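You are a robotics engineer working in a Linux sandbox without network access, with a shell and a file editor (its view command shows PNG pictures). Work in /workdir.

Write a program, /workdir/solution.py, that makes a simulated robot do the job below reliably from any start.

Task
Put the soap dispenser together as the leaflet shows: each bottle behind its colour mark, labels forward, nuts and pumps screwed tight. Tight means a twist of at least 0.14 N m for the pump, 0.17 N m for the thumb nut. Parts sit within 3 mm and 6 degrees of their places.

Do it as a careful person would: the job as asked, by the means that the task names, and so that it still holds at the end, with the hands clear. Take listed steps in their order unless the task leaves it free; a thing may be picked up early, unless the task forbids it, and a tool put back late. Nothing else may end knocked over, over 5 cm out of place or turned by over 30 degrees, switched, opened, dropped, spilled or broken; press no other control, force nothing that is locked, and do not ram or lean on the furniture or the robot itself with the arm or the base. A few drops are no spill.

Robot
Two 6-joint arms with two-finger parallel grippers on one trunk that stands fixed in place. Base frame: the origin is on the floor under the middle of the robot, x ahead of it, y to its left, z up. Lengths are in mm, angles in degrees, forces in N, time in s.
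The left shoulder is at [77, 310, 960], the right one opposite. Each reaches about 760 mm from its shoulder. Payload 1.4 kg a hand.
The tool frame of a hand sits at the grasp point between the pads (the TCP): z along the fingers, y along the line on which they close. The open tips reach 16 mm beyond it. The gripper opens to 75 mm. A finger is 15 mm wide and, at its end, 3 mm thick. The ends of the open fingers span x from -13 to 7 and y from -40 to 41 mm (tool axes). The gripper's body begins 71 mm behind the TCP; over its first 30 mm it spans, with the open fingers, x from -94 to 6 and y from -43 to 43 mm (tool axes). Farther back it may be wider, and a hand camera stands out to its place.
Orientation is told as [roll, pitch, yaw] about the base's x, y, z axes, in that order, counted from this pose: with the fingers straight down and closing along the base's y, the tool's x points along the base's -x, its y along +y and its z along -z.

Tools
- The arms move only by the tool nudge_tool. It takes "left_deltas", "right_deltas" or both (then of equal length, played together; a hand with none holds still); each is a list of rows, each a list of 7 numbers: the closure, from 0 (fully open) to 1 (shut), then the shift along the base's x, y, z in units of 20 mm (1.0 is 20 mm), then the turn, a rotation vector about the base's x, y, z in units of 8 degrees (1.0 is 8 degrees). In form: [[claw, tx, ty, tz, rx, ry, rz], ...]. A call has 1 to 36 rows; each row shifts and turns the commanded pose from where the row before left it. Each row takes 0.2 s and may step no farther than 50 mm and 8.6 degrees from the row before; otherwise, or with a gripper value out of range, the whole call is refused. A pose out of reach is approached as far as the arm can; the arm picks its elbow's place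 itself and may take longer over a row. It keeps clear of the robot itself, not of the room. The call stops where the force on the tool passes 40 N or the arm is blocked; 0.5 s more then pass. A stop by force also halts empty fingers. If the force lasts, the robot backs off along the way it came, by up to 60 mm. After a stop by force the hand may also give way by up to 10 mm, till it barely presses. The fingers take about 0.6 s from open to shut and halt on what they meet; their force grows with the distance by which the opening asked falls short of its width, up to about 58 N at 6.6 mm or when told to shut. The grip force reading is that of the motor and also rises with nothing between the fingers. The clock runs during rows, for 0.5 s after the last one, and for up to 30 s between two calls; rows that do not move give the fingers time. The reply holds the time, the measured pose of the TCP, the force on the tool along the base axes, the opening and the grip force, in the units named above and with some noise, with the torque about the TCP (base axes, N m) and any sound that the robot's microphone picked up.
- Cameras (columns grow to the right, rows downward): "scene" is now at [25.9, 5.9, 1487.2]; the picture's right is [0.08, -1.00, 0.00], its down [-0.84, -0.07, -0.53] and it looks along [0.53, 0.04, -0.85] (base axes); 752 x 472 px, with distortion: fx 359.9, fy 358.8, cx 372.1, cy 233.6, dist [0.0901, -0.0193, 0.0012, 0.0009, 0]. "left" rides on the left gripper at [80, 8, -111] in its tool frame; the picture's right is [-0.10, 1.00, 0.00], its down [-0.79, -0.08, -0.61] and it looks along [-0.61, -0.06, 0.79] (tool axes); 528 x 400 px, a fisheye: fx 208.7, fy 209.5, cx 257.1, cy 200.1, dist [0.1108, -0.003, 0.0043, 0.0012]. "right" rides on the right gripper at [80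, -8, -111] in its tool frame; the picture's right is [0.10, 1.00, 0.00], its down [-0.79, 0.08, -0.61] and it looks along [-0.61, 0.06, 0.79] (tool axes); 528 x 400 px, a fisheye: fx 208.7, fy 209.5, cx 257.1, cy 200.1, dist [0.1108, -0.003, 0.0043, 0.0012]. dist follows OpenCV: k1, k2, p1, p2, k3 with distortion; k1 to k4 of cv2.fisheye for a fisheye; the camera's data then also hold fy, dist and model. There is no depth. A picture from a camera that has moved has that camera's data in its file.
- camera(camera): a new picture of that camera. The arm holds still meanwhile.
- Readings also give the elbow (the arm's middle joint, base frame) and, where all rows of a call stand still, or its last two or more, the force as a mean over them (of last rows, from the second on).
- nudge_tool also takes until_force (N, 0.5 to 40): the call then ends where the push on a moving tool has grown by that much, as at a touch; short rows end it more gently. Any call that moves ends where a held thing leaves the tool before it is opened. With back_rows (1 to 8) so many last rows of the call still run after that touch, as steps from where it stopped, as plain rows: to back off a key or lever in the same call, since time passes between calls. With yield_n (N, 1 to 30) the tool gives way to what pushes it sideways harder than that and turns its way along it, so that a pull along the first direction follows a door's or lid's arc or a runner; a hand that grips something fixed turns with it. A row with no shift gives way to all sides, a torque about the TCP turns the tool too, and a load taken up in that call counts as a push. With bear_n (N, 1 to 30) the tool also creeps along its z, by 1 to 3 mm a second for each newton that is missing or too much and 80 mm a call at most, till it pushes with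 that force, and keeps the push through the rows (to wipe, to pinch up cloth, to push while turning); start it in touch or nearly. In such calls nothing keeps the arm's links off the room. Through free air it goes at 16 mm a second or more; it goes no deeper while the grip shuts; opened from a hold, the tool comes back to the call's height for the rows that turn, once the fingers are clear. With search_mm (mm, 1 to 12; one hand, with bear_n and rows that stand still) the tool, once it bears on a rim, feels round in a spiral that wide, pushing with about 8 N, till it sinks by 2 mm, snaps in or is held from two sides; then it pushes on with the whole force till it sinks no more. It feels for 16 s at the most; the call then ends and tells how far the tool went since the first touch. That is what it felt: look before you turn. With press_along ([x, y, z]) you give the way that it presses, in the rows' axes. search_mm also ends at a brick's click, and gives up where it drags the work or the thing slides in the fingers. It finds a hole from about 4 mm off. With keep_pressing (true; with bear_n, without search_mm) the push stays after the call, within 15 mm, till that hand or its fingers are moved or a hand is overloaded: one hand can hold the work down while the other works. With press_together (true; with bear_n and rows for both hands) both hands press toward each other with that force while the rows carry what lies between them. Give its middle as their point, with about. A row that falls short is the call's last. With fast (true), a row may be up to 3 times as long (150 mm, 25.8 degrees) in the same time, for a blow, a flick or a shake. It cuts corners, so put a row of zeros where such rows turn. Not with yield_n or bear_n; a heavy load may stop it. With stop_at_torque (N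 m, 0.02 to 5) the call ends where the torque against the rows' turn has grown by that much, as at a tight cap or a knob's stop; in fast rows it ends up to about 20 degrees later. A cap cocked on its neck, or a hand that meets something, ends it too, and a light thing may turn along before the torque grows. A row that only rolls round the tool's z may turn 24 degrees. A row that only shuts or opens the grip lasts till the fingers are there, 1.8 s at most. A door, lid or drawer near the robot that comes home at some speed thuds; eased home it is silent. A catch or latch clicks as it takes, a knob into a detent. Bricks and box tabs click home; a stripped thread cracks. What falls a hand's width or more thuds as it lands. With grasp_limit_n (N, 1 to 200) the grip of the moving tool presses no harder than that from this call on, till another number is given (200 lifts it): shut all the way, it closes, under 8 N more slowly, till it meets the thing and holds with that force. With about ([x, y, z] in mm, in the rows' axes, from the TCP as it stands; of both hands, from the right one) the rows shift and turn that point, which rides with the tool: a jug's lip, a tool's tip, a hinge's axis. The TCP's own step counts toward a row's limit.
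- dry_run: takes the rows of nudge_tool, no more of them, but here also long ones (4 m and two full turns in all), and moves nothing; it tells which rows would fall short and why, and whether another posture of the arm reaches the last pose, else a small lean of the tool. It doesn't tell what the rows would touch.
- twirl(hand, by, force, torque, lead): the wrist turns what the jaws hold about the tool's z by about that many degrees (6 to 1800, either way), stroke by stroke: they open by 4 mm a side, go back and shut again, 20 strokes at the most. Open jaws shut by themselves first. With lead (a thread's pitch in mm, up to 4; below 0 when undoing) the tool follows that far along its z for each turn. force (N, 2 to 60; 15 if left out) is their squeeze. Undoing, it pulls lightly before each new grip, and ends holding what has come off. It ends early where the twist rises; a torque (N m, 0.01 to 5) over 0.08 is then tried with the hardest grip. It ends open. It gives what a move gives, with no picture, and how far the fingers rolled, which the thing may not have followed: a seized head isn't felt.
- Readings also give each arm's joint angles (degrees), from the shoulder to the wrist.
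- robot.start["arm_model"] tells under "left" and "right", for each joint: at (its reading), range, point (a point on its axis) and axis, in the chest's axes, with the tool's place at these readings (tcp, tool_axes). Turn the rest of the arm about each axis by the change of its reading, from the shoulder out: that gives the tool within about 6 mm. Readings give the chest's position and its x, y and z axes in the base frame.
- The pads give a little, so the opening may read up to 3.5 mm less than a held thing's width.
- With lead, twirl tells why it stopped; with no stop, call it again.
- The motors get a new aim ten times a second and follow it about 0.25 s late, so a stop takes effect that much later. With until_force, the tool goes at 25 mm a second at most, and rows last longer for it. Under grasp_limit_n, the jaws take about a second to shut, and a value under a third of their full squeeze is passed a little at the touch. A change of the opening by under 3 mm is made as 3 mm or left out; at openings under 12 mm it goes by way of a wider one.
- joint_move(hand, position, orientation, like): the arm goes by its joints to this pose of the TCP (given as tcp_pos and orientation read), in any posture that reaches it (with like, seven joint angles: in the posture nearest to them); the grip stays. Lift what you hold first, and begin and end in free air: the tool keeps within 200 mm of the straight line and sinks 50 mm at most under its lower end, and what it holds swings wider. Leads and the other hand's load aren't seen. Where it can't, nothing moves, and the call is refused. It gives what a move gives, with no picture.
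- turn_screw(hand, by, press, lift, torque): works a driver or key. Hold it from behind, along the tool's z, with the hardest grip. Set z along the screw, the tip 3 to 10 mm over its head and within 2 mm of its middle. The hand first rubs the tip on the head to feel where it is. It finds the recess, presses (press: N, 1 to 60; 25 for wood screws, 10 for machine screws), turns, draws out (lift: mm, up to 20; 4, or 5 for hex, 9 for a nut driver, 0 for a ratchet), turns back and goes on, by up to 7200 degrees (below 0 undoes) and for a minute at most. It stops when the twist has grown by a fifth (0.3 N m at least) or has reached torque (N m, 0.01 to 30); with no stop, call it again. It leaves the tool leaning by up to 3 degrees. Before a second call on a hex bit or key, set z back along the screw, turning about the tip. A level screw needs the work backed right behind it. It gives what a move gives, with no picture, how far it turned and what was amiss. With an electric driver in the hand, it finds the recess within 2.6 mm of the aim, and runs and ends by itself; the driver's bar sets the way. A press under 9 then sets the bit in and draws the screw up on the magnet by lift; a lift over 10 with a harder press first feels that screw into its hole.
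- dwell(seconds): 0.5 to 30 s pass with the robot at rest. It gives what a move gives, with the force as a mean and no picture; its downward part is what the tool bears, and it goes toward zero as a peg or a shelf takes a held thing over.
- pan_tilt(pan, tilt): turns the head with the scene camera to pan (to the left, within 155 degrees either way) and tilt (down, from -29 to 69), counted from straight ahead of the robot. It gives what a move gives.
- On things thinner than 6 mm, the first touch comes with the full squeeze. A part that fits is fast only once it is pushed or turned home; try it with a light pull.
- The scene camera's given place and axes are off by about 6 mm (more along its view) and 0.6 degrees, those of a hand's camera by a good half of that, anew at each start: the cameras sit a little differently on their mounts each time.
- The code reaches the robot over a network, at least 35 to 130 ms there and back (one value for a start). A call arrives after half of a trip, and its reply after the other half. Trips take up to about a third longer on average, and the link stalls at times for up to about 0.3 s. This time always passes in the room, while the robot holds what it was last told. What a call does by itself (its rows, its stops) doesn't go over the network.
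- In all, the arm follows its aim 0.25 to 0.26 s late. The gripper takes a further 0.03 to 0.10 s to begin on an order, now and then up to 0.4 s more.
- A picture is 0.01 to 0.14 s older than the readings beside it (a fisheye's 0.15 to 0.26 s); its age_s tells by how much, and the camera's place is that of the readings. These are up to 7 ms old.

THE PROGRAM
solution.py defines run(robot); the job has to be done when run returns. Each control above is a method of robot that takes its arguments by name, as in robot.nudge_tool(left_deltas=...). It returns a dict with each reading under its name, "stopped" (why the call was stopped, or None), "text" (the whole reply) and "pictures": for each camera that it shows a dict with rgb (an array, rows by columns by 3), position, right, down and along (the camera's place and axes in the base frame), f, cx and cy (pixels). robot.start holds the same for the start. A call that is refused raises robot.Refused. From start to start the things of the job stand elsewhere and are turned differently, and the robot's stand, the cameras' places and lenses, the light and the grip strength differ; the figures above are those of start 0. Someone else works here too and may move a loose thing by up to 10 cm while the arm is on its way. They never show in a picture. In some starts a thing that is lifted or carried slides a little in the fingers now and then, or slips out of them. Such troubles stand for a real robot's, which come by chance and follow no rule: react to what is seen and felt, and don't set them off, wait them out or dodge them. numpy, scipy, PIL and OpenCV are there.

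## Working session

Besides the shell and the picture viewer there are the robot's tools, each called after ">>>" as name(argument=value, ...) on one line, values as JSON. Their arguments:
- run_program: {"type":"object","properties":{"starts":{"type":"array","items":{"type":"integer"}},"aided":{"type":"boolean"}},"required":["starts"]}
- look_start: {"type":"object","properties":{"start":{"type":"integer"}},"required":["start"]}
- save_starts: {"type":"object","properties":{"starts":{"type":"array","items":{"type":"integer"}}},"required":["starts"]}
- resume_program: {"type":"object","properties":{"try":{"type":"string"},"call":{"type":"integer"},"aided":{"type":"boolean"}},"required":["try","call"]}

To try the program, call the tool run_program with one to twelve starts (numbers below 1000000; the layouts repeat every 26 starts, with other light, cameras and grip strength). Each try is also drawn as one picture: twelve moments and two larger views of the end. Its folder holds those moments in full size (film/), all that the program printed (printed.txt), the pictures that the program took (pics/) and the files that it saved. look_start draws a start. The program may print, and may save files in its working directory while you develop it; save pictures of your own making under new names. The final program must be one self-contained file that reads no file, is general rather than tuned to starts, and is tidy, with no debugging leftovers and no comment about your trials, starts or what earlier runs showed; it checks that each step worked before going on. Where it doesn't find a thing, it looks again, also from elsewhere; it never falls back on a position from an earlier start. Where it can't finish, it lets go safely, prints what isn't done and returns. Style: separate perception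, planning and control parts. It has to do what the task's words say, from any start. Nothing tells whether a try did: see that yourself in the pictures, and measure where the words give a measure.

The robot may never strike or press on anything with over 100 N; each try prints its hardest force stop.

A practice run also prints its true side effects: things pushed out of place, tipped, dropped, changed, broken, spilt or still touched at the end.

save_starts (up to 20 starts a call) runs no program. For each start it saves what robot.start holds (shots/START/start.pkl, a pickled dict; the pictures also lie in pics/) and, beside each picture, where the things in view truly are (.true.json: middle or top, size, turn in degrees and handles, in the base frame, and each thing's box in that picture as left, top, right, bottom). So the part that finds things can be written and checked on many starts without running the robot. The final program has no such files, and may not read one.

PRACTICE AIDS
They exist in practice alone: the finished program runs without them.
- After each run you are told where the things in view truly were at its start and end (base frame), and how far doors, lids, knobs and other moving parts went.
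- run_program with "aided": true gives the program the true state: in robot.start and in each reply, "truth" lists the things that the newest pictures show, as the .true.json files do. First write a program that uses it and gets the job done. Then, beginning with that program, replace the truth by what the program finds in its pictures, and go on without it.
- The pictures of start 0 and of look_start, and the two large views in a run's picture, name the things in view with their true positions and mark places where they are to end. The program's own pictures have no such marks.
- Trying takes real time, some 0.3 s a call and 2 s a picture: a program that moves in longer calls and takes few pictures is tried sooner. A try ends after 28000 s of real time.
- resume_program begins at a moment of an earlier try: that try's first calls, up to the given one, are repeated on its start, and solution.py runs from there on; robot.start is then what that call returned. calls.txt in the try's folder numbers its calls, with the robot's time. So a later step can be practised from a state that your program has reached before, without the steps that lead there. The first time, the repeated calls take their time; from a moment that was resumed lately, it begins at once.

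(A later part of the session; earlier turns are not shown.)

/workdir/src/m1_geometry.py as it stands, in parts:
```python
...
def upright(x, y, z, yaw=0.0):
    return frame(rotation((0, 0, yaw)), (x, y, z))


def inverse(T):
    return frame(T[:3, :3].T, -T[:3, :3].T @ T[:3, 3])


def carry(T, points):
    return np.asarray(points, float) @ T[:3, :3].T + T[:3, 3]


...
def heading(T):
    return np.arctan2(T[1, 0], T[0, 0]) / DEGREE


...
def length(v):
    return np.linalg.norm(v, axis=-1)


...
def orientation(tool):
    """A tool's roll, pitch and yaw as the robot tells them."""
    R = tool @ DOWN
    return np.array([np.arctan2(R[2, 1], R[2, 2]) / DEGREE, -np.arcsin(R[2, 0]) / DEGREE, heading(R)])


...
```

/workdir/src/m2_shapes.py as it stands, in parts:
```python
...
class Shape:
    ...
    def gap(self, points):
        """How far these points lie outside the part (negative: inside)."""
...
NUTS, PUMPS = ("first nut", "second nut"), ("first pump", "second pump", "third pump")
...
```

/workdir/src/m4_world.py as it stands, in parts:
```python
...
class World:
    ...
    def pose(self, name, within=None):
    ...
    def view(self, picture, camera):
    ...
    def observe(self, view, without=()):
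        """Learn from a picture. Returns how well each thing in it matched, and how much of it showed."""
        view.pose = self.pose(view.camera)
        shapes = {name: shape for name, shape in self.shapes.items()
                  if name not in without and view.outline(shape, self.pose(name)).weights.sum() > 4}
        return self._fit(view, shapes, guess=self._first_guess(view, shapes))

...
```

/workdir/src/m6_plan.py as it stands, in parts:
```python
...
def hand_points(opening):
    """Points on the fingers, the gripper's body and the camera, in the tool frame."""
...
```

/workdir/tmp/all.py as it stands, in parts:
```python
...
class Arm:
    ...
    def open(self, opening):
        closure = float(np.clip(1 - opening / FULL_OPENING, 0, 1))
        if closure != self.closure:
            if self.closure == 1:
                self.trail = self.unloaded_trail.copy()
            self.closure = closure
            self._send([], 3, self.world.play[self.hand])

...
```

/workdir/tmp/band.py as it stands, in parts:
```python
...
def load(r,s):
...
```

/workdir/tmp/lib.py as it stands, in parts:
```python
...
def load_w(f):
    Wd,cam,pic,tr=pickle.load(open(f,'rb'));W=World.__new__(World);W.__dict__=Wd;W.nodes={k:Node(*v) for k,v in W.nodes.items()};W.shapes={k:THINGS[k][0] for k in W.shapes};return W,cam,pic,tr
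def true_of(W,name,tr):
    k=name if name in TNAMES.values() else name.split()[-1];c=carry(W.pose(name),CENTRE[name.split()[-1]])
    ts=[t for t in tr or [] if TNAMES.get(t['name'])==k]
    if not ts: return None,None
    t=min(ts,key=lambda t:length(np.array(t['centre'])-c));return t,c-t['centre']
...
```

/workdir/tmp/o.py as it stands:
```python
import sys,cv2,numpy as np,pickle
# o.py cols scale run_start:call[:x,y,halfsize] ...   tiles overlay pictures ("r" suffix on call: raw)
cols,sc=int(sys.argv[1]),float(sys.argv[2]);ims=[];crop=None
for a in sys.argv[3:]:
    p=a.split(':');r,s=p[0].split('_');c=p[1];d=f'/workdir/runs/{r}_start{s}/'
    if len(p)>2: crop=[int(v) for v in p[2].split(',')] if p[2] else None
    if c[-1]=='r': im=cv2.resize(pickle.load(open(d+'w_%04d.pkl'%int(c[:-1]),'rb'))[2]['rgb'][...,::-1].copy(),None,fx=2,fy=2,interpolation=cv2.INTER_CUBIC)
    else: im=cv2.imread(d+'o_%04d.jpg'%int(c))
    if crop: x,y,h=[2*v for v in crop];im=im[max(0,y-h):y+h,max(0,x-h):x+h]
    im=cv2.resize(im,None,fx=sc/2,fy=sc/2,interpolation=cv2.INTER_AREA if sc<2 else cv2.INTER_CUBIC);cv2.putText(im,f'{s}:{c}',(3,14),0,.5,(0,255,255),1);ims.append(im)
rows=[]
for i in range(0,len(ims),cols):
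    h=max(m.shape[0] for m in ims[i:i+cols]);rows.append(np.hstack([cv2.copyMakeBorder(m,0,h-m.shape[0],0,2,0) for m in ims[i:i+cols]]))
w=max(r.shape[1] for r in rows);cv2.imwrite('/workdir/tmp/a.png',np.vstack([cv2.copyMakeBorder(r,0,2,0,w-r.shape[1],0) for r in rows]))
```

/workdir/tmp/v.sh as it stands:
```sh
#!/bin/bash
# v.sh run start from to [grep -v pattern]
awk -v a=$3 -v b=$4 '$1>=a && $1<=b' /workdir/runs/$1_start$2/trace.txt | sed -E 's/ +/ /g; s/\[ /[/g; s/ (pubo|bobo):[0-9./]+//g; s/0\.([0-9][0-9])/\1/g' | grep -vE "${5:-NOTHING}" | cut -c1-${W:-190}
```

```bash
cd /workdir; python3 tmp/o.py 3 0.9 036_36:411r 036_36:425r 036_36:434r 036_36:440r 036_36:446r 036_26:264r; W=150 tmp/v.sh 036 36 405 450 | head -70
```

```text
 405 1099 see l holder:70/51/66 orbo:72/65/67 whbo:70/10/26 plate:81/32/79
 405 1099 travel left
 407 1107 see l holder:82/29/74 pan:74/14/47 orbo:66/12/42 whbo:63/11/26 plate:86/19/85
 407 1107 find_stray first nut 4 rating 64 13s
 407 1107 stray first nut True None T(10.7 153.6 12 y-67 t90) err(-0.0 -0.5 0.2 y0 l90)
 407 1107 TROUBLE in plan no hand can take the first nut to its place
 407 1107 clear
 409 1127 == FAILED screw the first nut on T(10.7 153.6 12 y-67 t90) err(-0.0 -0.5 0.2 y0 l90) | holder T(381.0 71.0 798 y4 t0) err(-4.8 -4.6 0.0 y-0 
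 409 1127 == screw the second nut on
 409 1127 plan second nut right w 24.0 tilt 40.0 at take 40.0 at place 40.0 rating -8.0 cost 0.0 0s
 409 1127 take second nut
 409 1127 grip second nut
 409 1127 travel right
 411 1136 see r holder:75/26/73 sepu:79/70/78 thpu:81/47/81 !senu:04/1.00/03
 411 1136 second nut on None T(118.2 -216.8 16 y-22 t0) err(-50.4 -83.3 0.5 y0 l0) 
 411 1136 TROUBLE in see the second nut is not where it was
 411 1136 clear
 414 1146 see s holder:65/58/62 pan:86/1.00/85 fipu:70/96/64 sepu:68/95/59 thpu:68/96/62 orbo:75/70/74 grbo:79/69/79 whbo:76/71/74 !senu:03/1.00/01 pl
 414 1146 second nut on None T(118.2 -216.8 16 y-22 t0) err(-50.4 -83.3 0.5 y0 l0) 
 414 1146 lose second nut
 414 1146 see s holder:65/58/62 pan:85/1.00/85 fipu:70/96/64 sepu:68/95/59 thpu:69/96/62 orbo:75/70/74 grbo:79/69/79 whbo:76/71/74 plate:81/81/79 finu
 415 1146 see s holder:66/58/63 pan:85/1.00/85 fipu:71/96/64 sepu:67/95/59 thpu:69/96/62 orbo:75/70/73 grbo:79/69/79 whbo:76/71/73 plate:81/81/79 finu
 415 1146 travel right
 418 1155 see r fipu:70/97/66 sepu:74/96/71 thpu:71/97/67
 418 1155 travel right
 420 1161 see r holder:67/48/66
 420 1161 travel right
 422 1166 see r holder:68/20/65 fipu:73/1.00/72 sepu:70/1.00/67 thpu:60/94/58
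 422 1166 find_stray second nut 4 rating 77 20s
 422 1166 stray second nut True None T(118.2 -216.8 16 y-22 t0) err(-1.8 0.4 0.5 y-0 l0)
 422 1166 plan second nut NONE 0s
 422 1166 plan second nut right w 24.0 tilt 40.0 at take 40.0 at place 40.0 rating -22.13 cost 3.59 1s
 422 1166 take second nut
 422 1166 grip second nut
 423 1182 travel right
 425 1189 see r holder:75/29/73 fipu:69/31/50 sepu:72/80/68 thpu:83/11/83 grbo:74/17/73 plate:73/22/73 senu:82/97/80
 425 1189 second nut on None T(118.2 -216.8 16 y-22 t0) err(-1.1 0.2 0.2 y-0 l0) 
 425 1189 line_up right right 1.8 second nut
 427 1193 JOINTMOVE
 427 1193 settle miss [5.7 -0.5 7.4] [0.1 -1.6 -0.6]
 429 1196 JOINTMOVE
 429 1196 settle miss [2. -0. 3.4] [-0. -0.5 -0.1]
 430 1199 settle miss [-5.6 -0.2 -6.1] [-0.1 0.8 -0. ]
 432 1202 JOINTMOVE
 432 1202 settle miss [3. -1.4 4. ] [-0.4 -0.4 -0.5]
 433 1205 settle miss [-0.6 -0.4 -1.1] [0. 0.2 0.2]
 434 1205 see r holder:75/26/72 fipu:61/10/47 sepu:71/47/67 grbo:67/13/67 senu:74/1.00/73
 434 1205 second nut on None T(122.2 -216.1 16 y-22 t0) err(-5.1 -1.1 0.7 y-0 l0) 
 436 1208 JOINTMOVE
 436 1208 settle miss [2.7 -0.8 2.6] [0.1 -0.9 -0.2]
 437 1211 settle miss [-3.6 -0.2 -4.1] [0.2 0.9 0.2]
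 438 1214 settle miss [-2.5 1.8 -1.9] [0.1 0.5 0.4]
 439 1216 settle miss [0.1 0.4 -0.3] [0.1 0.2 0.2]
 440 1216 see r holder:75/26/72 fipu:59/10/32 sepu:70/53/66 grbo:80/13/78 senu:74/1.00/72
 440 1216 second nut on None T(123.2 -216.1 16 y-22 t0) err(-5.4 -1.1 0.6 y-0 l0) 
 442 1220 JOINTMOVE
 442 1220 slide miss [5.7 2.9 7.3] [0.4 -1.4 0.2] F [-2.8 0.4 5.2]
 442 1220 TROUBLE in grip a finger met something on its way down to the second nut
 442 1220 clear
 446 1231 see s holder:65/58/62 pan:86/1.00/85 !fipu:13/96/10 !sepu:14/95/10 !thpu:24/96/16 orbo:75/70/74 grbo:79/69/79 whbo:76/71/74 plate:81/82/79 f
 446 1231 second nut on None T(134.3 -214.9 16 y-22 t0) err(-16.5 -2.4 0.6 y-0 l0) 
 446 1231 lose first pump
 446 1231 lose second pump
 446 1231 lose third pump
 446 1231 lose second nut
 446 1231 see s holder:65/58/62 pan:86/1.00/85 orbo:75/70/74 grbo:79/69/79 whbo:76/71/74 plate:81/82/79 finu:71/1.00/68
 447 1231 see s holder:65/58/62 pan:86/1.00/85 orbo:76/70/75 grbo:79/69/79 whbo:76/71/73 plate:81/82/80 finu:72/1.00/69
 447 1231 travel right
 450 1242 see r holder:70/71/67 pan:70/1.00/69 orbo:66/65/57 grbo:69/56/64 whbo:74/56/70 plate:60/71/57
 450 1242 travel right
```

View /workdir/tmp/a.png

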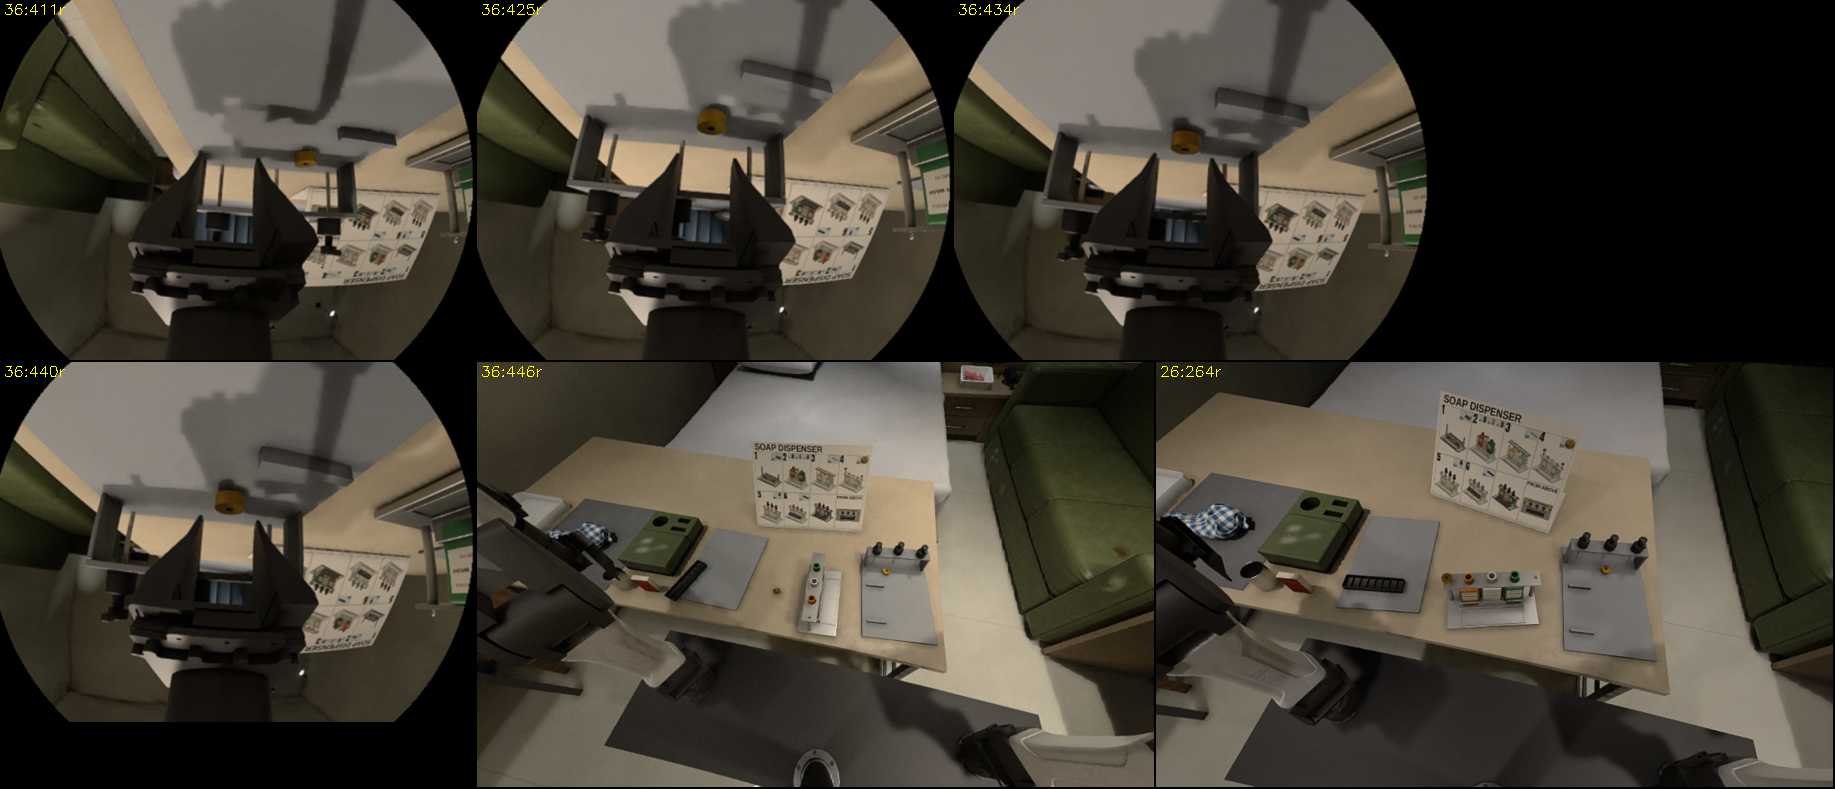

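```bash
cd /workdir; cat src/m2_shapes.py
```

```text
# ==================================================================================================
# Perception: what the parts look like
# ==================================================================================================

TABLE = 740.0                               # height of the table top
BOARD = (110.0, 160.0, 9.0)                 # half sizes and thickness of the two boards
BASE = (120.0, 62.0, 12.0)                  # the same of the holder's base; its front is its -y side
ROW, PITCH, POST = 22.0, 56.0, 108.0        # y of the row of pockets, their spacing, x of the posts
POCKET, WALL_TOP = 25.3, 39.2               # half width and height of a pocket
POST_TOP, STUD_TOP = 103.0, 116.5
PAN_Y, RIM = -33.0, (81.2, 21.3, 16.0)      # middle, inner half sizes and top of the drip pan's rim
BOTTLE_HALF, SHOULDER, NECK, BOTTLE_TOP = 23.8, 89.8, 10.8, 114.4
PLATE = (118.9, 21.0, 4.0)
NUT, NUT_TOP = 12.2, 15.2
PAN = (79.7, 19.6, 17.0)
COLLAR, COLLAR_TOP, PUMP_TOP, TUBE = 14.8, 20.7, 44.6, 60.0   # counted from the collar's lower rim
RAILS, RACK_TOP = 21.0, 81.0                # heights over the table at which plate and pumps wait
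GOOD_CLEARANCE = 25.0

FINGER_LINES = (((7.6, 1.35, 15.8), (8.0, 6.6, -14.5), (8.05, 23.5, -55.2), (7.3, 24.2, -61.6),
                 (-42.8, 1.3, -27.0), (-6.35, -0.7, 13.3)),
                ((7.5, 2.2, 15.3), (8.15, 7.1, -14.5), (7.5, 22.8, -50.9), (4.5, 25.0, -66.5),
                 (-43.7, 1.7, -28.0), (-3.7, -0.5, 15.1)))


class Shape:
    """A part as sample points on its edges, and as solids that hide what lies behind them.

    An edge sample has a tangent, the normals of its two faces (zero for an edge that shows from
    every side), a rounding radius, a weight, and a weight for when it shows as a mere crease.
    The patches are points that show the part's paint. A turn by the period leaves its outline alike.
    """

    def __init__(self, spacing, paint=None, patches=None, period=360.0):
        self.spacing, self.paint, self.patches, self.period = spacing, paint, patches, period
        self.boxes, self.cylinders = [], []
        self.rows = np.zeros((0, 15))
        self.details = slice(0)       # the samples that show only from near by

    @property
    def points(self):
        return self.rows[::1 + len(self.rows) // 80, :3]

    @property
    def middle(self):
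        return self.rows[:, :3].mean(0)

    def _add(self, points, *columns):
        one = np.ones((len(points), 1))
        self.rows = np.vstack([self.rows, np.hstack([points] + [one * c for c in columns])])

    def _shares(self, span, least=1):
        count = max(least, round(span / self.spacing))
        return (np.arange(count)[:, None] + 0.5) / count

    def line(self, a, b, weight=1.0, faces=np.zeros((2, 3)), radius=0.0, crease=1.0, trim=1.5):
        a, b, trim = np.array(a, float), np.array(b, float), trim + radius
        tangent, span = (b - a) / length(b - a), length(b - a) - 2 * trim
        self._add(a + tangent * (trim + span * self._shares(span)), tangent, *faces, radius, weight, crease)

    def rectangle(self, x0, x1, y0, y1, z, weight=1.0, up=0, **style):
        corners = [(x0, y0, z), (x1, y0, z), (x1, y1, z), (x0, y1, z), (x0, y0, z)]
        for a, b, side in zip(corners, corners[1:], (-AXES[1], AXES[0], AXES[1], -AXES[0])):
            self.line(a, b, weight, (side * abs(up), AXES[2] * up), **style)

    def circle(self, x, y, size, z, weight=1.0, up=0, radius=0.0, crease=1.0):
        angles = 2 * np.pi * self._shares(4 * np.pi * size, 10)
        out = np.hstack([np.cos(angles), np.sin(angles), 0 * angles])
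        self._add(size * out + (x, y, z), np.cross(AXES[2], out), out * abs(up), AXES[2] * up,
                  radius, weight, crease)

    def box(self, x0, x1, y0, y1, z0, z1):
        self.boxes.append(np.array([(x0, y0, z0), (x1, y1, z1)]))

    def block(self, x0, x1, y0, y1, z0, z1, foot=1.0, **style):
        self.box(x0, x1, y0, y1, z0, z1)
        self.rectangle(x0, x1, y0, y1, z1, 1.0, 1, **style)
        self.rectangle(x0, x1, y0, y1, z0, foot, -1, **style)
        if z1 - z0 > 20:
            for x, side_x in ((x0, -AXES[0]), (x1, AXES[0])):
                for y, side_y in ((y0, -AXES[1]), (y1, AXES[1])):
                    self.line((x, y, z0), (x, y, z1), 1.0, (side_x, side_y), **style)

    def cylinder(self, x, y, size, z0, z1, weight=1.0):
        self.cylinders.append((x, y, size, z0, z1))
        points = (x, y, z0 + 1) + AXES[2] * (z1 - z0 - 2) * self._shares(2 * (z1 - z0 - 2))
        for sense in (-1, 1):
            self._add(points, sense * AXES[2], np.zeros(6), -size, weight, 1.0)

    def edges(self, eye):
        """The points, tangents and weights of the edges that show from this place."""
        points, tangents, A, B = (self.rows[:, i:i + 3] for i in (0, 3, 6, 9))
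        radius, weight, crease = self.rows[:, 12:].T
        cores = points - radius[:, None] * (A + B)
        sight = eye - cores
        out = np.cross(tangents, sight)
        distance = length(out) + 1e-9
        out *= (np.where((out * (A + B)).sum(1) < 0, -1, 1) / distance)[:, None]
        inward = np.cross(out, tangents)
        inward *= np.sign((inward * sight).sum(1))[:, None]
        near = np.minimum(abs(radius) / distance, 0.9)[:, None]
        out = out * np.sqrt(1 - near ** 2) + near * inward
        a, b = (A * sight).sum(1) > 0, (B * sight).sum(1) > 0
        seen = cores + abs(radius)[:, None] * np.where((a & b)[:, None], (A + B) * 0.707, out)
        weight = weight * np.where(A.any(1), np.where(a & b, crease, a | b), distance > 1.3 * abs(radius))
        weight[self.details] *= length(eye) < 330
        keep = (weight > 0) & ~self.hides(eye, np.where((radius < 0)[:, None], seen, points))
        return seen[keep], tangents[keep], weight[keep]

    def hides(self, eye, points, grow=-0.15):
        """Which of the sight lines from the eye to these points pass through the part."""
        rays = points - eye
        rays = np.where(abs(rays) < 1e-9, 1e-9, rays)
        hidden = np.zeros(len(points), bool)
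        for low, high in self.boxes:
            a, b = (low - grow - eye) / rays, (high + grow - eye) / rays
            enter, leave = np.minimum(a, b).max(1), np.maximum(a, b).min(1)
            hidden |= (enter < leave) & (leave > 0) & (enter < 1)
        flat = (rays[:, :2] ** 2).sum(1)
        for x, y, size, z0, z1 in self.cylinders:
            off = eye[:2] - (x, y)
            along = rays[:, :2] @ off
            root = np.sqrt(np.maximum(along ** 2 - flat * (off @ off - (size + grow) ** 2), 0))
            a, b = (z0 - grow - eye[2]) / rays[:, 2], (z1 + grow - eye[2]) / rays[:, 2]
            enter = np.maximum((-along - root) / flat, np.minimum(a, b))
            leave = np.minimum((root - along) / flat, np.maximum(a, b))
            hidden |= (enter < leave) & (leave > 0) & (enter < 1)
        return hidden

    def gap(self, points):
        """How far these points lie outside the part (negative: inside)."""
        gaps = [np.full(len(points), np.inf)]
        beyond = [np.maximum(low - points, points - high) for low, high in self.boxes]
        beyond += [np.c_[length(points[:, :2] - (x, y)) - size, np.maximum(z0 - points[:, 2], points[:, 2] - z1)]
                   for x, y, size, z0, z1 in self.cylinders]
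        gaps += [length(np.maximum(d, 0)) + np.minimum(d.max(1), 0) for d in beyond]
        return np.min(gaps, 0)


def holder_shape():
    shape = Shape(4, "grey", grid(np.linspace(-100, 100, 4), [-48, -20, 54], [BASE[2]]))
    floor, x, y = 10.7, 84.65, 28.7
    shape.block(-118.55, 118.55, -60.4, 60.4, 0, floor, foot=0.5, crease=0.7)
    shape.rectangle(-x, x, ROW - y, ROW + y, WALL_TOP, 0.5)
    shape.rectangle(-RIM[0], RIM[0], PAN_Y - RIM[1], PAN_Y + RIM[1], RIM[2] - 1, 0.3)
    for middle in (-PITCH, 0, PITCH):
        shape.rectangle(middle - POCKET, middle + POCKET, ROW - POCKET, ROW + POCKET, WALL_TOP)
    for side in (-1, 1):
        shape.box(-x, x, *sorted((ROW + side * POCKET, ROW + side * y)), floor, WALL_TOP)
        shape.box(-x, x, *sorted(PAN_Y + side * (RIM[1] + np.array([0, 3]))), floor, RIM[2] - 1)
        shape.box(*sorted((side * RIM[0], side * x)), PAN_Y - RIM[1], PAN_Y + RIM[1], floor, RIM[2] - 1)
        for wall in ((POCKET, PITCH - POCKET), (PITCH + POCKET, x)):
            shape.box(*sorted(side * np.array(wall)), ROW - y, ROW + y, floor, WALL_TOP)
        for corner in (ROW - y, ROW + y):
            shape.line((side * x, corner, floor), (side * x, corner, WALL_TOP), 0.5)
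        for size, z0, z1 in ((5.9, floor, POST_TOP), (2.65, POST_TOP, STUD_TOP)):
            shape.cylinder(side * POST, ROW, size, z0, z1, 0.5)
            shape.circle(side * POST, ROW, size, z1)
        shape.circle(side * POST, ROW, 5.9, floor)
    return shape


def bottle_shape(paint):
    shape, half = Shape(3, paint, grid([-15, 15], [-15, 15], [SHOULDER - 8, SHOULDER]), 90), BOTTLE_HALF
    shape.block(-half, half, -half, half, 0.55, SHOULDER, radius=4.2, crease=0.25)
    shape.cylinder(0, 0, NECK, SHOULDER, BOTTLE_TOP)
    shape.circle(0, 0, NECK, BOTTLE_TOP, 0.7, 1, crease=0.6)
    shape.circle(0, 0, 7.8, BOTTLE_TOP)
    shape.circle(0, 0, NECK, SHOULDER, 0.4)
    return shape


def plate_shape():
    shape, (x, y, z) = Shape(3, "grey", grid([-88, -28, 28, 88], [-10, 10], [PLATE[2]]), 180), PLATE
    shape.box(-x, x, -y, y, 0, z)
    shape.rectangle(-x, x, -y, y, z)
    for middle, size in ((-POST, 3.5), (-PITCH, 12.3), (0, 12.3), (PITCH, 12.3), (POST, 3.5)):
        shape.circle(middle, 0, size, z)
    return shape


def nut_shape():
    shape = Shape(2.5, "brass", grid([-5, 5], [-5, 5], [NUT_TOP - 2]), 1)
    shape.cylinder(0, 0, NUT, 3.9, NUT_TOP)
    shape.circle(0, 0, NUT, NUT_TOP)
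    shape.circle(0, 0, NUT, 3.9, 0.5)
    shape.circle(0, 0, 3.0, NUT_TOP)
    shape.cylinder(0, 0, 7.0, 0, 3.9, 0.5)
    shape.circle(0, 0, 7.0, 0, 0.5, -1)
    return shape


def pan_shape():
    shape, (x, y, z) = Shape(3, "black", grid(np.linspace(-68, 68, 5), [-9, 9], [PAN[2] - 4]), 180), PAN
    shape.rectangle(-x, x, -y, y, z, 1.0, 1, crease=0, trim=5)
    shape.rectangle(-x, x, -y, y, 2.2, 0.4, -1, crease=0, trim=5)
    shape.box(-x, x, -y, y, 2.2, 12)
    shape.details = slice(len(shape.rows), None)
    for side in (-1, 1):
        shape.box(-x, x, *sorted((side * (y - 2), side * y)), 12, z)
        for rib in np.arange(-60, 61, 20) + side:
            shape.line((rib, -13, 12.7), (rib, 13, 12.7), 1.5, (side * AXES[0], side * AXES[0]))
    return shape


def pump_shape():
    """The nozzle points along -y."""
    shape = Shape(2.5, "black", grid([-6, 6], [-6, 6], [6, 12]))
    shape.cylinder(0, 0, 2.4, -TUBE, 0, 0.5)
    shape.cylinder(0, 0, COLLAR, 0, COLLAR_TOP)
    shape.circle(0, 0, COLLAR, 0, 1.0, -1)
    shape.circle(0, 0, COLLAR, COLLAR_TOP, 1.0, 1, radius=1.0, crease=0.3)
    shape.cylinder(0, 0, 5.0, COLLAR_TOP, 34.7)
    shape.cylinder(0, 0, 9.8, 34.7, PUMP_TOP)
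    shape.circle(0, 0, 9.8, 34.7, 1.0, -1, radius=1.0, crease=0.3)
    shape.circle(0, 0, 9.8, PUMP_TOP, 1.0, 1, radius=1.0, crease=0.5)
    shape.block(-3.05, 3.05, -25.5, -8.8, 37, 44, radius=0.8, crease=0.3)
    return shape


def board_shape(rack=False):
    patches = grid([-85, 0, 85], [-135, -45, 45, 135], [BOARD[2]])
    shape, (x, y, z) = Shape(8, "grey", patches, 360 if rack else 180), BOARD
    shape.block(-x, x, -y, y, 0, z, foot=0.5, radius=2.5, crease=0.5)
    if rack:
        shape.block(-99.8, 99.8, 94.5, 134.5, 75.8, RACK_TOP, foot=0.5)
        shape.box(-99.8, -95, 94.5, 134.5, z, 75.8)
        shape.box(95, 99.8, 94.5, 134.5, z, 75.8)
        for rail in (-109, 20):
            shape.box(-94, -35, rail - 3.5, rail + 3.5, z, RAILS)
    return shape


def deck_shape():
    """The plate on which the arms stand, with the margin that the robot keeps from it."""
    shape = Shape(50)
    shape.block(-90, 187, -450, 450, TABLE, 879)
    return shape


DECK = deck_shape()
MARKS = {"orange bottle": -PITCH, "green bottle": PITCH, "white bottle": 0.0}     # x of each colour mark
NUTS, PUMPS = ("first nut", "second nut"), ("first pump", "second pump", "third pump")
THINGS = {                # the shape of each thing and the heights at which it may stand (None: on the ground)
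    "holder": (holder_shape(), (TABLE,)),
    "pump board": (board_shape(rack=True), (TABLE,)),
    "bottle board": (board_shape(), (TABLE,)),
    "plate": (plate_shape(), (TABLE + RAILS, None)),
    "pan": (pan_shape(), (None,)),
    **{name: (pump_shape(), (TABLE + RACK_TOP,)) for name in PUMPS},
    **{name: (bottle_shape(name.split()[0]), (None,)) for name in MARKS},
    **{name: (nut_shape(), (None,)) for name in NUTS}}
PARTS = (*MARKS, "plate", *NUTS, *PUMPS, "pan")


def family(name):
    return name.split()[-1]


def clearance(points, solids):
    """The least distance of these points from the table and the things on it. Things far off are left out."""
    least = points[:, 2].min() - TABLE
    for shape, pose in solids:
        local = carry(inverse(pose), points)
        low, high = shape.rows[:, :3].min(0) - GOOD_CLEARANCE, shape.rows[:, :3].max(0) + GOOD_CLEARANCE
        local = local[((local > low) & (local < high)).all(1)]
        if len(local):
            least = min(least, shape.gap(local).min())
    return least


def finger_corners(hand, opening):
    """Both fingers' outlines as the hand's camera sees them, in the tool frame."""
    return [(np.array(corners) + (0, opening / 2, 0)) * (1, side * SIDE[hand], 1)
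            for corners, side in zip(FINGER_LINES, (-1, 1))]


def finger_shape(hand, opening):
    shape = Shape(2.5)
    for corners in finger_corners(hand, opening):
        for i in (0, 1, 2, 4) if opening > 25 else (0, 1, 2):
            shape.line(corners[i], corners[i + 1], trim=1.0)
    return shape
```

```bash
cd /workdir; cat tmp/lib.py; cat tmp/moves.py; cat tmp/fake2.py; cat tmp/devtools.py | head -150
```

```text
import glob,json,pickle,time,sys,os
for _f in sorted(glob.glob('/workdir/src/m*.py')): exec(compile(open(_f).read(),_f,'exec'))
np.set_printoptions(suppress=True,linewidth=200,precision=2)
def truth(s):
    T={}
    for c in ('scene','left','right'):
        for t in json.load(open(f'/workdir/shots/{s%26}/pics/000_{c}.true.json'))['things']: T[(t['name'],tuple(t['centre']))]=t
    return list(T.values())
def true_poses(tr):
    out={};n={'pump':0,'nut':0}
    for t in tr:
        k={'dispenser holder':'holder','lock plate':'plate','thumb nut':'nut','drip pan':'pan','pump':'pump','bottle board':'bottle board','pump board':'pump board','shampoo refill bottle':'orange bottle','conditioner refill bottle':'white bottle','body wash refill bottle':'green bottle'}.get(t['name'])
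        if not k: continue
        T=upright(*t['centre'][:2],t['foot_top_z'][0],t['yaw'])
        if k=='pump': T=T@moved(0,5.5,60)
        if k in n: n[k]+=1;k+=f' {n[k]}'
        out[k]=T
    return out
def shape_of(k):
    return holder_shape() if k=='holder' else board_shape(k[0]=='p') if 'board' in k else bottle_shape(k.split()[0]) if 'bottle' in k else plate_shape() if k=='plate' else pan_shape() if k=='pan' else nut_shape() if 'nut' in k else pump_shape()
def draw(world,view,names=None,sc=2,crop=True,rgb=None,pad=15):
    O=[view.outline(world.shapes[n],world.pose(n),world.solids(n)) for n in names or world.shapes];uv=np.vstack([o.pixels for o in O]);h,w=view.free.shape
    x0,y0,x1,y1=0,0,w,h
    if crop and len(uv): x0,y0=np.maximum(uv.min(0)-pad,0).astype(int);x1,y1=np.minimum(uv.max(0)+pad,[w,h]).astype(int)
    im=(255*np.clip(view.light/view.middle*.3,0,1)**(1/2.2)*(.6+.4*view.free[...,None])).astype(np.uint8)
    im=cv2.resize(np.ascontiguousarray(im[y0:y1,x0:x1,::-1]),None,fx=sc,fy=sc,interpolation=cv2.INTER_CUBIC)
    for u,v in uv: cv2.circle(im,(int(((u-x0+.5)*sc-.5)*16),int(((v-y0+.5)*sc-.5)*16)),11,(255,0,255),-1,cv2.LINE_AA,4)
    return im
def tile(ims,cols,f='/workdir/tmp/a.png',maxw=1600):
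    ims=list(ims);rows=[]
    for i in range(0,len(ims),cols):
        h=max(m.shape[0] for m in ims[i:i+cols]);rows.append(np.hstack([cv2.copyMakeBorder(m,0,h-m.shape[0],0,2,0) for m in ims[i:i+cols]]))
    w=max(r.shape[1] for r in rows);m=np.vstack([cv2.copyMakeBorder(r,0,2,0,w-r.shape[1],0) for r in rows])
    if w>maxw: m=cv2.resize(m,None,fx=maxw/w,fy=maxw/w,interpolation=cv2.INTER_AREA)
    cv2.imwrite(f,m)
def load_world(f):
    W=World.__new__(World);W.__dict__=pickle.load(open(f,'rb')) if isinstance(f,str) else f;W.nodes={k:Node(*v) for k,v in W.nodes.items()};W.shapes={k:shape_of(k) for k in W.shapes};return W
TNAMES={'dispenser holder':'holder','lock plate':'plate','thumb nut':'nut','drip pan':'pan','pump':'pump','bottle board':'bottle board','pump board':'pump board','shampoo refill bottle':'orange bottle','conditioner refill bottle':'white bottle','body wash refill bottle':'green bottle'}
CENTRE={'holder':(0,0,58),'plate':(0,0,2),'nut':(0,0,7.5),'pan':(0,0,8.5),'pump':(0,-5.5,-7.7),'bottle':(0,0,57),'board':(0,0,4)}
def load_w(f):
    Wd,cam,pic,tr=pickle.load(open(f,'rb'));W=World.__new__(World);W.__dict__=Wd;W.nodes={k:Node(*v) for k,v in W.nodes.items()};W.shapes={k:THINGS[k][0] for k in W.shapes};return W,cam,pic,tr
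def true_of(W,name,tr):
    k=name if name in TNAMES.values() else name.split()[-1];c=carry(W.pose(name),CENTRE[name.split()[-1]])
    ts=[t for t in tr or [] if TNAMES.get(t['name'])==k]
    if not ts: return None,None
    t=min(ts,key=lambda t:length(np.array(t['centre'])-c));return t,c-t['centre']
def load_s(f):
    Wd,vs,n,place,tr,rating,pose=pickle.load(open(f,'rb'));W=World.__new__(World);W.__dict__=Wd;W.nodes={k:Node(*v) for k,v in W.nodes.items()};W.shapes={k:THINGS[k][0] for k in W.shapes}
    views=[]
    for pic,cam,P,free in vs:
        v=View(pic,cam);v.pose=P;v.free=free;views.append(v)
    return W,views,n,place,tr,rating,pose
import pickle,glob,sys,numpy as np
for d in sorted(sum((glob.glob('/workdir/runs/%s_start*'%r) for r in sys.argv[1:]),[])):
    last={}
    for n,k,kw,o in pickle.load(open(d+'/log.pkl','rb')):
        if k!='camera' or not o.get('truth'): continue
        for t in o['truth']:
            if t['name']=='thumb nut' and t['centre'][2]<760:
                key=tuple(t['centre'][:2])
                if all(np.hypot(key[0]-a,key[1]-b)>8 for a,b in last): last[key]=n
    print(d[-7:],{(int(a),int(b)):n for (a,b),n in last.items()})
exec(open('/workdir/tmp/fake.py').read())
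IMS=[]
# part falls at a random place along its way; planning only
name=sys.argv[1].replace('_',' ');idx={'green bottle':2,'white bottle':3,'orange bottle':4,'plate':5,'first nut':6,'second nut':7,'first pump':8,'third pump':10,'pan':11}[name]
for s in map(int,sys.argv[2:]):
    CUR[0]=None;R=Fake(s);P=truth_world(s);J=Job(R);st_=J.steps();
    for x in st_[:idx]: J.attempt(*x)
    J.hands.park(*SIDE);snap=pickle.dumps((J.world.state,J.world.covariance));J0=copy.deepcopy((J.world.copy().__dict__,{h:{k:v for k,v in a.__dict__.items() if k not in('robot','world','reply')} for h,a in J.hands.arms.items()}))
    rng=np.random.default_rng(s);a,b=J.world.pose(name)[:3,3],J.world.pose('holder')[:3,3];sh=THINGS[name][0]
    for k in range(4):
        d=copy.deepcopy(J0);J.world.__dict__=d[0];J.hands.parked={'left','right'}
        for h in d[1]: J.hands.arms[h].__dict__.update(d[1][h])
        while 1:
            p=a+(b-a)*rng.uniform()+rng.normal(0,45,3);tip={'bottle':90,'nut':rng.choice([90,180,37]),'pump':90}.get(family(name),0)
            T=upright(*p[:2],0,rng.uniform(0,360))@turned(x=tip)@turned(z=rng.choice([0,55+90,-55-90+360,180]) if 'pump' in name else 0)@moved(*-sh.middle);T=moved(z=ground(J.world,p)-carry(T,sh.points)[:,2].min())@T
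            if clearance(carry(moved(z=3)@T,sh.rows[:,:3]),J.world.solids(name))>2 and is_vacant(J.world,name,T): break
        J.world.put(name,T,SEATED);LOG.clear();t=time.time();t0=R.t
        ok=J.attempt(*st_[idx]);h=nearest_hand(p)
        if not ok:
            W=J.world;im=np.full((450,500,3),255,np.uint8)
            for n in W.shapes:
                for q in carry(W.pose(n),W.shapes[n].rows[:,:3]): cv2.circle(im,(int(310-q[1]/2),int(380-q[0]/2)),1 if n==name else 0,(0,0,255) if n==name else (0,0,0),-1)
            cv2.putText(im,'%d %d takes %d ways %d'%(s,k,len(takes(W,name,RESCUES[family(name)])),len(resting_ways(W,name))),(5,70),0,.5,(255,0,0));IMS.append(im[50:310])
        print(s,k,'OK' if ok else 'FAIL','r %d dir %d tip %d'%(length(p[:2]-shoulder(h)[:2]),wrap(np.arctan2(T[1,2],T[0,2])/DEGREE-bearing(h,p)),tip),'sim %d cpu %d'%(R.t-t0,time.time()-t),*LOG,flush=True)
if IMS: tile(IMS[:9],3,'/workdir/tmp/f_%s.png'%family(name))


import pickle,time,base64,zlib,traceback,functools
np.set_printoptions(suppress=True,linewidth=200,precision=2)
TR=open('trace.txt','w');JOB=[None];SPY=[None]
def fmt(x): return str(np.round(x,2)) if isinstance(x,(float,np.floating)) else str(np.round(x,1)) if isinstance(x,np.ndarray) else str(x)
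def note(*a):
    s=SPY[0];TR.write('%4d %5.0f '%(s.n,s.t)+' '.join(map(fmt,a))+'\n');TR.flush()
def rel(W,a,b):
    T=W.pose(a,b);return np.r_[T[:3,3],turn_vector(T)].round(1)
TNAMES={'dispenser holder':'holder','lock plate':'plate','thumb nut':'nut','drip pan':'pan','pump':'pump','bottle board':'bottle board','pump board':'pump board','shampoo refill bottle':'orange bottle','conditioner refill bottle':'white bottle','body wash refill bottle':'green bottle'}
CENTRE={'holder':(0,0,58),'plate':(0,0,2),'nut':(0,0,7.5),'pan':(0,0,8.5),'pump':(0,-5.5,-7.7),'bottle':(0,0,57),'board':(0,0,4)}
def true_of(W,name):
    tr=SPY[0].truth
    if not tr or name not in W.nodes: return None
    k=name if name in TNAMES.values() else name.split()[-1]
    c=carry(W.pose(name),CENTRE[name.split()[-1]])
    ts=[t for t in tr if TNAMES.get(t['name'])==k]
    return min(ts,key=lambda t:length(np.array(t['centre'])-c)) if ts else None
def true_rel(W,name):
    """true centre in the true holder's frame, yaw, tilt, and the estimate's error in that frame"""
    t,h=true_of(W,name),true_of(W,'holder')
    if t is None: return ''
    H=upright(*h['centre'][:2],740,h['yaw']) if h and name!='holder' else frame()
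    E=W.pose(name,'holder') if h and name!='holder' else W.pose(name)
    c=carry(inverse(H),t['centre']);y=wrap(t['yaw']-heading(H));e=carry(E,CENTRE[name.split()[-1]])-c
    return 'T(%.1f %.1f %.0f y%.0f t%s) err(%.1f %.1f %.1f y%.0f l%.0f)'%(*c,y,t['tilt'],*e,wrap(heading(E)-y,W.shapes[name].period) if name in W.shapes else 0,lean(E))
class Spy:
    def __init__(s,r): s._r=r;s.n=0;s.t=r.start['time_s'];s.start=r.start;s.Refused=r.Refused;s.truth=r.start.get('truth');s.last=None;s.log=[];s.pics=0
    def __getattr__(s,k):
        f=getattr(s._r,k)
        def g(**kw):
            out=f(**kw);s.n+=1;s.last=out;s.t=out.get('time_s',s.t)
            if out.get('truth'): s.truth=out['truth']
            if out.get('stopped'): note('STOP',k,out['stopped'])
            if k=='joint_move': note('JOINTMOVE')
            snd=[l for l in out.get('text','').split('\n') if 'sound' in l.lower() or 'thud' in l.lower() or 'click' in l.lower()]
            if snd: note('SOUND',snd)
            s.log.append((s.n,k,kw,{a:b for a,b in out.items() if a not in('pictures','text','arm_model')}))
            return out
        return g
def pack_world(W):
    W=W.copy();W.nodes={k:tuple(v) for k,v in W.nodes.items()};W.shapes=list(W.shapes);return W.__dict__
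def unpack_world(d):
    W=World.__new__(World);W.__dict__=d;W.nodes={k:Node(*v) for k,v in W.nodes.items()};W.shapes={k:THINGS[k][0] for k in W.shapes};return W
def checkpoint(J,tag):
    A={h:{k:v for k,v in a.__dict__.items() if k not in('robot','world')} for h,a in J.hands.arms.items()}
    for a in A.values(): a['reply']={k:v for k,v in a['reply'].items() if k not in('pictures','truth','arm_model')}
    rest=lambda o,skip:{k:v for k,v in o.__dict__.items() if k not in skip}
    pickle.dump((pack_world(J.world),A,rest(J,('robot','world','watch','hands')),rest(J.watch,('robot','world','blanks')),rest(J.hands,('world','watch','arms','kinds')),FIRST[0],SPY[0].n),open('ck_%04d.pkl'%SPY[0].n,'wb'))
FIRST=[None]
def restore(robot,blob):
    Wd,A,j,w,h,first,n=pickle.loads(zlib.decompress(base64.b64decode(blob)));robot.start=first;robot.n=n;J=Job(robot);W=unpack_world(Wd);J.world.__dict__=W.__dict__
    J.__dict__.update(j);J.watch.__dict__.update(w);J.hands.__dict__.update(h)
    for k,d in A.items(): J.hands.arms[k].__dict__.update(d)
    return J
def draw(world,view,sc=2):
    O=[view.outline(world.shapes[n],world.pose(n),world.solids(n)) for n in world.shapes];uv=np.vstack([o.pixels for o in O]+[np.zeros((0,2))])
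    im=(255*np.clip(view.light/view.middle*.3,0,1)**(1/2.2)*(.6+.4*view.free[...,None])).astype(np.uint8)
    im=cv2.resize(np.ascontiguousarray(im[...,::-1]),None,fx=sc,fy=sc,interpolation=cv2.INTER_CUBIC)
    for u,v in uv: cv2.circle(im,(int(((u+.5)*sc-.5)*16),int(((v+.5)*sc-.5)*16)),11,(255,0,255),-1,cv2.LINE_AA,4)
    return im
def hook(cls,name,before=None,after=None):
    f=getattr(cls,name)
    @functools.wraps(f)
    def g(self,*a,**k):
        if before: before(self,*a)
        try: out=f(self,*a,**k)
        except Trouble as e:
            if not getattr(e,'noted',0): note('TROUBLE in',name,e);e.noted=1
            raise
        if after: after(self,out,*a)
        return out
    setattr(cls,name,g)
LAST={}
def short(n): return n if ' ' not in n else n[:2]+n.split()[-1][:2]
hook(World,'observe',after=lambda W,m,view,*a:LAST.__setitem__('m',m) if W is JOB[0].world and not a else None)
_pic=Watch.picture;PICS={}
def picture(self,camera):
    out=self.robot.camera(camera=camera);pickle.dump((pack_world(self.world),camera,out['pictures'][camera],out.get('truth')),open('w_%04d.pkl'%SPY[0].n,'wb'))
    v=self.world.view(out['pictures'][camera],camera);PICS[id(v)]=out['pictures'][camera]
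    while len(PICS)>30: PICS.pop(next(iter(PICS)))
    return v
Watch.picture=picture
def after_learn(w,out,view):
    W=w.world;cv2.imwrite('o_%04d.jpg'%SPY[0].n,draw(W,view),[1,80])
    note('  see',view.camera[0],' '.join('%s%s:%.2f/%.2f/%.2f'%('!' if n in out[1] else '',short(n),*m) for n,m in LAST.get('m',{}).items() if m.share>.1))
    n=LAST.get('focus')
    if n in W.shapes and 'holder' in W.shapes: note('     ',n,'on',W.parent(n),true_rel(W,n),'grip %s'%rel(W,n,W.parent(n)) if W.parent(n) in SIDE else '',w.labels.get(n,''))
hook(Watch,'learn',after=after_learn)
hook(Watch,'search',after=lambda w,out,view,n,*a:note('search',n,true_rel(w.world,n) if n in w.world.shapes else 'no'))
hook(Watch,'search_stray',after=lambda w,out,views,n,*a:note('stray',n,out,w.world.parent(n) if out else '',true_rel(w.world,n) if out else ''))
hook(Watch,'lose',before=lambda w,n:note('lose',n))
hook(Watch,'see')
def at_step(J,what,method,*a):
    LAST['focus']=a[0] if a else {'fit_plate':'plate','fit_pan':'pan'}.get(method.__name__,'holder');checkpoint(J,what);note('==',what)
    pickle.dump(SPY[0].log,open('log.pkl','wb'))
def after_step(J,ok,what,*a):
    n=LAST['focus'];note('== done' if ok else '== FAILED',what,true_rel(J.world,n),'| holder',true_rel(J.world,'holder'))
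hook(Job,'attempt',at_step,after_step)
def brief(a): return [x for x in a if isinstance(x,(str,int,float))]
for _n in 'park travel line_up grip take bring let_go drag feed hook_on leave_on_thread lift put_back put_down rub set_down clear shut_on'.split():
    hook(Hands,_n,before=(lambda _n:lambda s,*a:note(_n,*brief(a)) if _n!='park' else None)(_n),after=(lambda s,o,h,*a:note('  opening',s.arms[h].opening)) if _n=='shut_on' else None)
hook(Screwing,'_stroke',after=lambda s,o:note('  stroke',s.hand,'to',s.yaw-s.last,'of',s.first-s.last,'twists',np.round(o,2).tolist(),'free',float(np.median(s.free_twists)),'h',s.height))
for _n in ('point','tighten'): hook(Screwing,_n,before=(lambda _n:lambda s,*a:note(_n,s.name,s.hand,s.tilt))(_n))
hook(Arm,'settle',after=lambda s,o,pose:note('  settle miss',(s.pose[:3,3]-pose[:3,3]),turn_vector(s.pose@inverse(pose))))
hook(Arm,'slide',after=lambda s,o,a,pose,*r:note('  slide miss',(s.pose[:3,3]-pose[:3,3]),turn_vector(s.pose@inverse(pose)),'F',np.array(s.reply[s.hand+'_force'])))
for _n in 'fit_bottle fit_plate fit_nut fit_pump fit_pan check stand_holder get_acquainted inspect rearrange plan locate'.split(): hook(Job,_n)
_cg=choose_grasp
def choose_grasp(W,n,ways,kinds):
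    t=time.time();p=_cg(W,n,ways,kinds)
    note('plan',n,*((p.hand,'w',p.kind.width,'tilt',lean(p.grasp),'at take',lean(W.pose(n)@p.grasp),'at place',lean(p.way.poses[-1]@p.square),'rating',p.rating,'cost',p.way.cost) if p else ('NONE',)),'%.0fs'%(time.time()-t));return p
_fs=find_stray
def find_stray(W,views,n,place):
    t=time.time();out=_fs(W,views,n,place);note('find_stray',n,len(views),'rating',out.rating,'%.0fs'%(time.time()-t))
    pickle.dump((pack_world(W),[(PICS[id(v)],v.camera,v.pose,v.free) for v in views],n,place,SPY[0].truth,out.rating,out.pose),open('s_%04d.pkl'%SPY[0].n,'wb'));return out
BLOB=None;FROM=0;UNTIL=99
def run(robot):
    robot=SPY[0]=Spy(robot);FIRST[0]={k:v for k,v in robot.start.items() if k not in('arm_model','truth')}
    J=JOB[0]=restore(robot,BLOB) if BLOB else Job(robot);FIRST[0]={k:v for k,v in robot.start.items() if k not in('arm_model','truth')}
    steps=J.steps;J.steps=lambda:steps()[FROM:UNTIL]
    global checkpoint
    _ck=checkpoint
    def checkpoint(J,t):
        s=J.__dict__.pop('steps');_ck(J,t);J.steps=s
    try: J.run()
    except Exception: note(traceback.format_exc());print('CRASH')
    finally: pickle.dump(robot.log,open('log.pkl','wb'))
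    if robot.truth:
        for n in J.world.shapes: note('END',n,true_rel(J.world,n))
```

```bash
cd /workdir; cat > tmp/nm.py <<'E'
exec(open('/workdir/tmp/lib.py').read())
# nut places in the pump board's frame, first and later
for d in sorted(glob.glob('/workdir/runs/0[23]*_start*')):
    if not os.path.exists(d+'/log.pkl'): continue
    try: L=pickle.load(open(d+'/log.pkl','rb'))
    except Exception: continue
    B=None;last=[];out=[]
    for n,k,kw,o in L:
        tr=o.get('truth')
        if k!='camera' or not tr: continue
        for t in tr:
            if t['name']=='pump board' and B is None: B=upright(*t['centre'][:2],740,t['yaw'])
        if B is None: continue
        for t in tr:
            if t['name']=='thumb nut' and t['centre'][2]<758 and (t['tilt'] or 0)<10:
                p=carry(inverse(B),t['centre'])
                if all(length(p[:2]-q)>15 for q in last): last.append(p[:2]);out.append('%d:(%d,%d)'%(n,*p[:2]))
    if len(out)>2: print(d[-11:],B[:2,3],round(heading(B)),*out)
E
python3 tmp/nm.py; cat > tmp/c1.py <<'E'
exec(open('/workdir/tmp/lib.py').read())
for c in (425,434,440):
    W,cam,pic,tr=load_w('/workdir/runs/036_start36/w_%04d.pkl'%c)
    v=W.view(pic,cam);W.observe(v)
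    B=W.pose('pump board');T=W.pose('right');print(c,'tool in board',(inverse(B)@T)[:3,3],orientation(inverse(B)@T),'nut',(inverse(B)@W.pose('second nut'))[:3,3])
    P=hand_points(42)
    for n in ('pump board',*PUMPS):
        g=W.shapes[n].gap(carry(inverse(W.pose(n))@T,P));print('  ',n,(inverse(B)@W.pose(n))[:3,3],heading(inverse(B)@W.pose(n)),g.min(),P[g.argmin()],true_of(W,n,tr)[1],true_of(W,n,tr)[0] and (true_of(W,n,tr)[0]['yaw'],true_of(W,n,tr)[0]['tilt']))
E
python3 tmp/c1.py
```

```text
024_start26 [ 456. -215.] -84 6:(45,-88) 6:(63,10) 171:(44,-67)
024_start27 [ 450. -173.] -89 6:(45,-99) 6:(50,29) 186:(1260,-558)
024_start28 [ 441. -150.] -88 6:(44,-100) 6:(30,5) 133:(1,-38)
024_start29 [ 404. -120.] -96 6:(64,-78) 6:(58,33) 326:(14,13)
024_start30 [ 463. -197.] -92 6:(45,-100) 6:(27,-3) 299:(43,-15) 341:(40,10)
027_start42 [ 411. -132.] -89 6:(46,-99) 6:(26,16) 139:(82,-14)
034_start52 [ 456. -215.] -84 6:(45,-88) 6:(63,10) 322:(47,68)
034_start53 [ 450. -173.] -89 6:(45,-99) 6:(50,29) 324:(39,-83) 349:(36,-65)
034_start58 [ 404. -131.] -85 6:(57,-65) 6:(45,-21) 310:(-44,-8) 360:(5,11)
036_start26 [ 456. -215.] -84 6:(45,-88) 6:(63,10) 249:(8,81)
036_start29 [ 404. -120.] -96 6:(64,-78) 6:(58,33) 343:(-31,48)
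036_start34 [ 453. -171.] -92 6:(55,-88) 6:(45,26) 373:(-83,55)
036_start36 [ 437. -170.] -84 7:(42,-62) 7:(57,28) 411:(-24,80) 446:(-26,96)
425 tool in board [-22.67  72.24  64.55] [  0.13 -39.87  91.69] nut [-25.1   79.62   8.72]
   pump board [0. 0. 0.] -1.1834729539484375e-18 6.544325944908971 [-23.   -24.67  -4.  ] [ -7.17  -4.51 -36.  ] (-84.0, 0)
   first pump [ -0.17 114.6   81.  ] 3.919103657478487 3.847631971585897 [-44. -21. -28.] [-9.5  -5.71  0.3 ] (-84.0, 0)
   second pump [ 69.82 114.48  81.  ] 2.3346715629048393 55.751940776795266 [-44.   -28.67 -28.  ] [-8.23 -5.27  0.3 ] (-84.0, 0)
   third pump [-69.93 114.77  81.  ] 2.171432799900195 14.64675747461343 [-46.4   33.77 -44.  ] [-6.75 -5.06  0.3 ] (-84.0, 0)
434 tool in board [-23.18  71.7   46.31] [ -0.22 -40.02  92.16] nut [-24.61  79.57   9.19]
   pump board [0. 0. 0.] 4.2600209129650073e-16 6.387006887909223 [-32.   -26.33 -14.  ] [-12.12  -5.47 -36.  ] (-84.0, 0)
   first pump [ -0.23 114.6   81.  ] 3.9424469891890417 1.4339785438521533 [-60. -21. -44.] [-15.45  -7.61  -0.7 ] (-81.0, 1)
   second pump [ 69.76 114.52  81.  ] 2.3378121624890214 51.020579278465576 [-56.5 -45.  -71. ] [-12.14  -6.17   0.3 ] (-84.0, 0)
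   third pump [-69.97 114.76  81.  ] 2.175705852445696 10.685010899790706 [-60.    31.33 -44.  ] [-10.71  -7.98   0.3 ] (-91.0, 0)
440 tool in board [-24.58  73.18  47.77] [  0.13 -39.55  92.02] nut [-24.48  80.23   9.12]
   pump board [0. 0. 0.] -4.204442526343216e-18 4.600720533963624 [-32.   -26.33 -14.  ] [-14.24  -5.48 -36.  ] (-84.0, 0)
   first pump [ -0.27 114.6   81.  ] 3.959272582319644 1.8690863975105403 [-60.   -31.33 -44.  ] [-17.57  -8.63  -0.7 ] (-81.0, 2)
   second pump [ 69.72 114.54  81.  ] 2.3471060060139664 51.449194999919946 [-56.5 -45.  -71. ] [-14.26  -6.18   0.3 ] (-84.0, 0)
   third pump [-70.   114.75  81.  ] 2.1802568632804684 9.567998220857373 [-60.    31.33 -44.  ] [-11.81  -8.01   0.3 ] (-93.0, 0)
```

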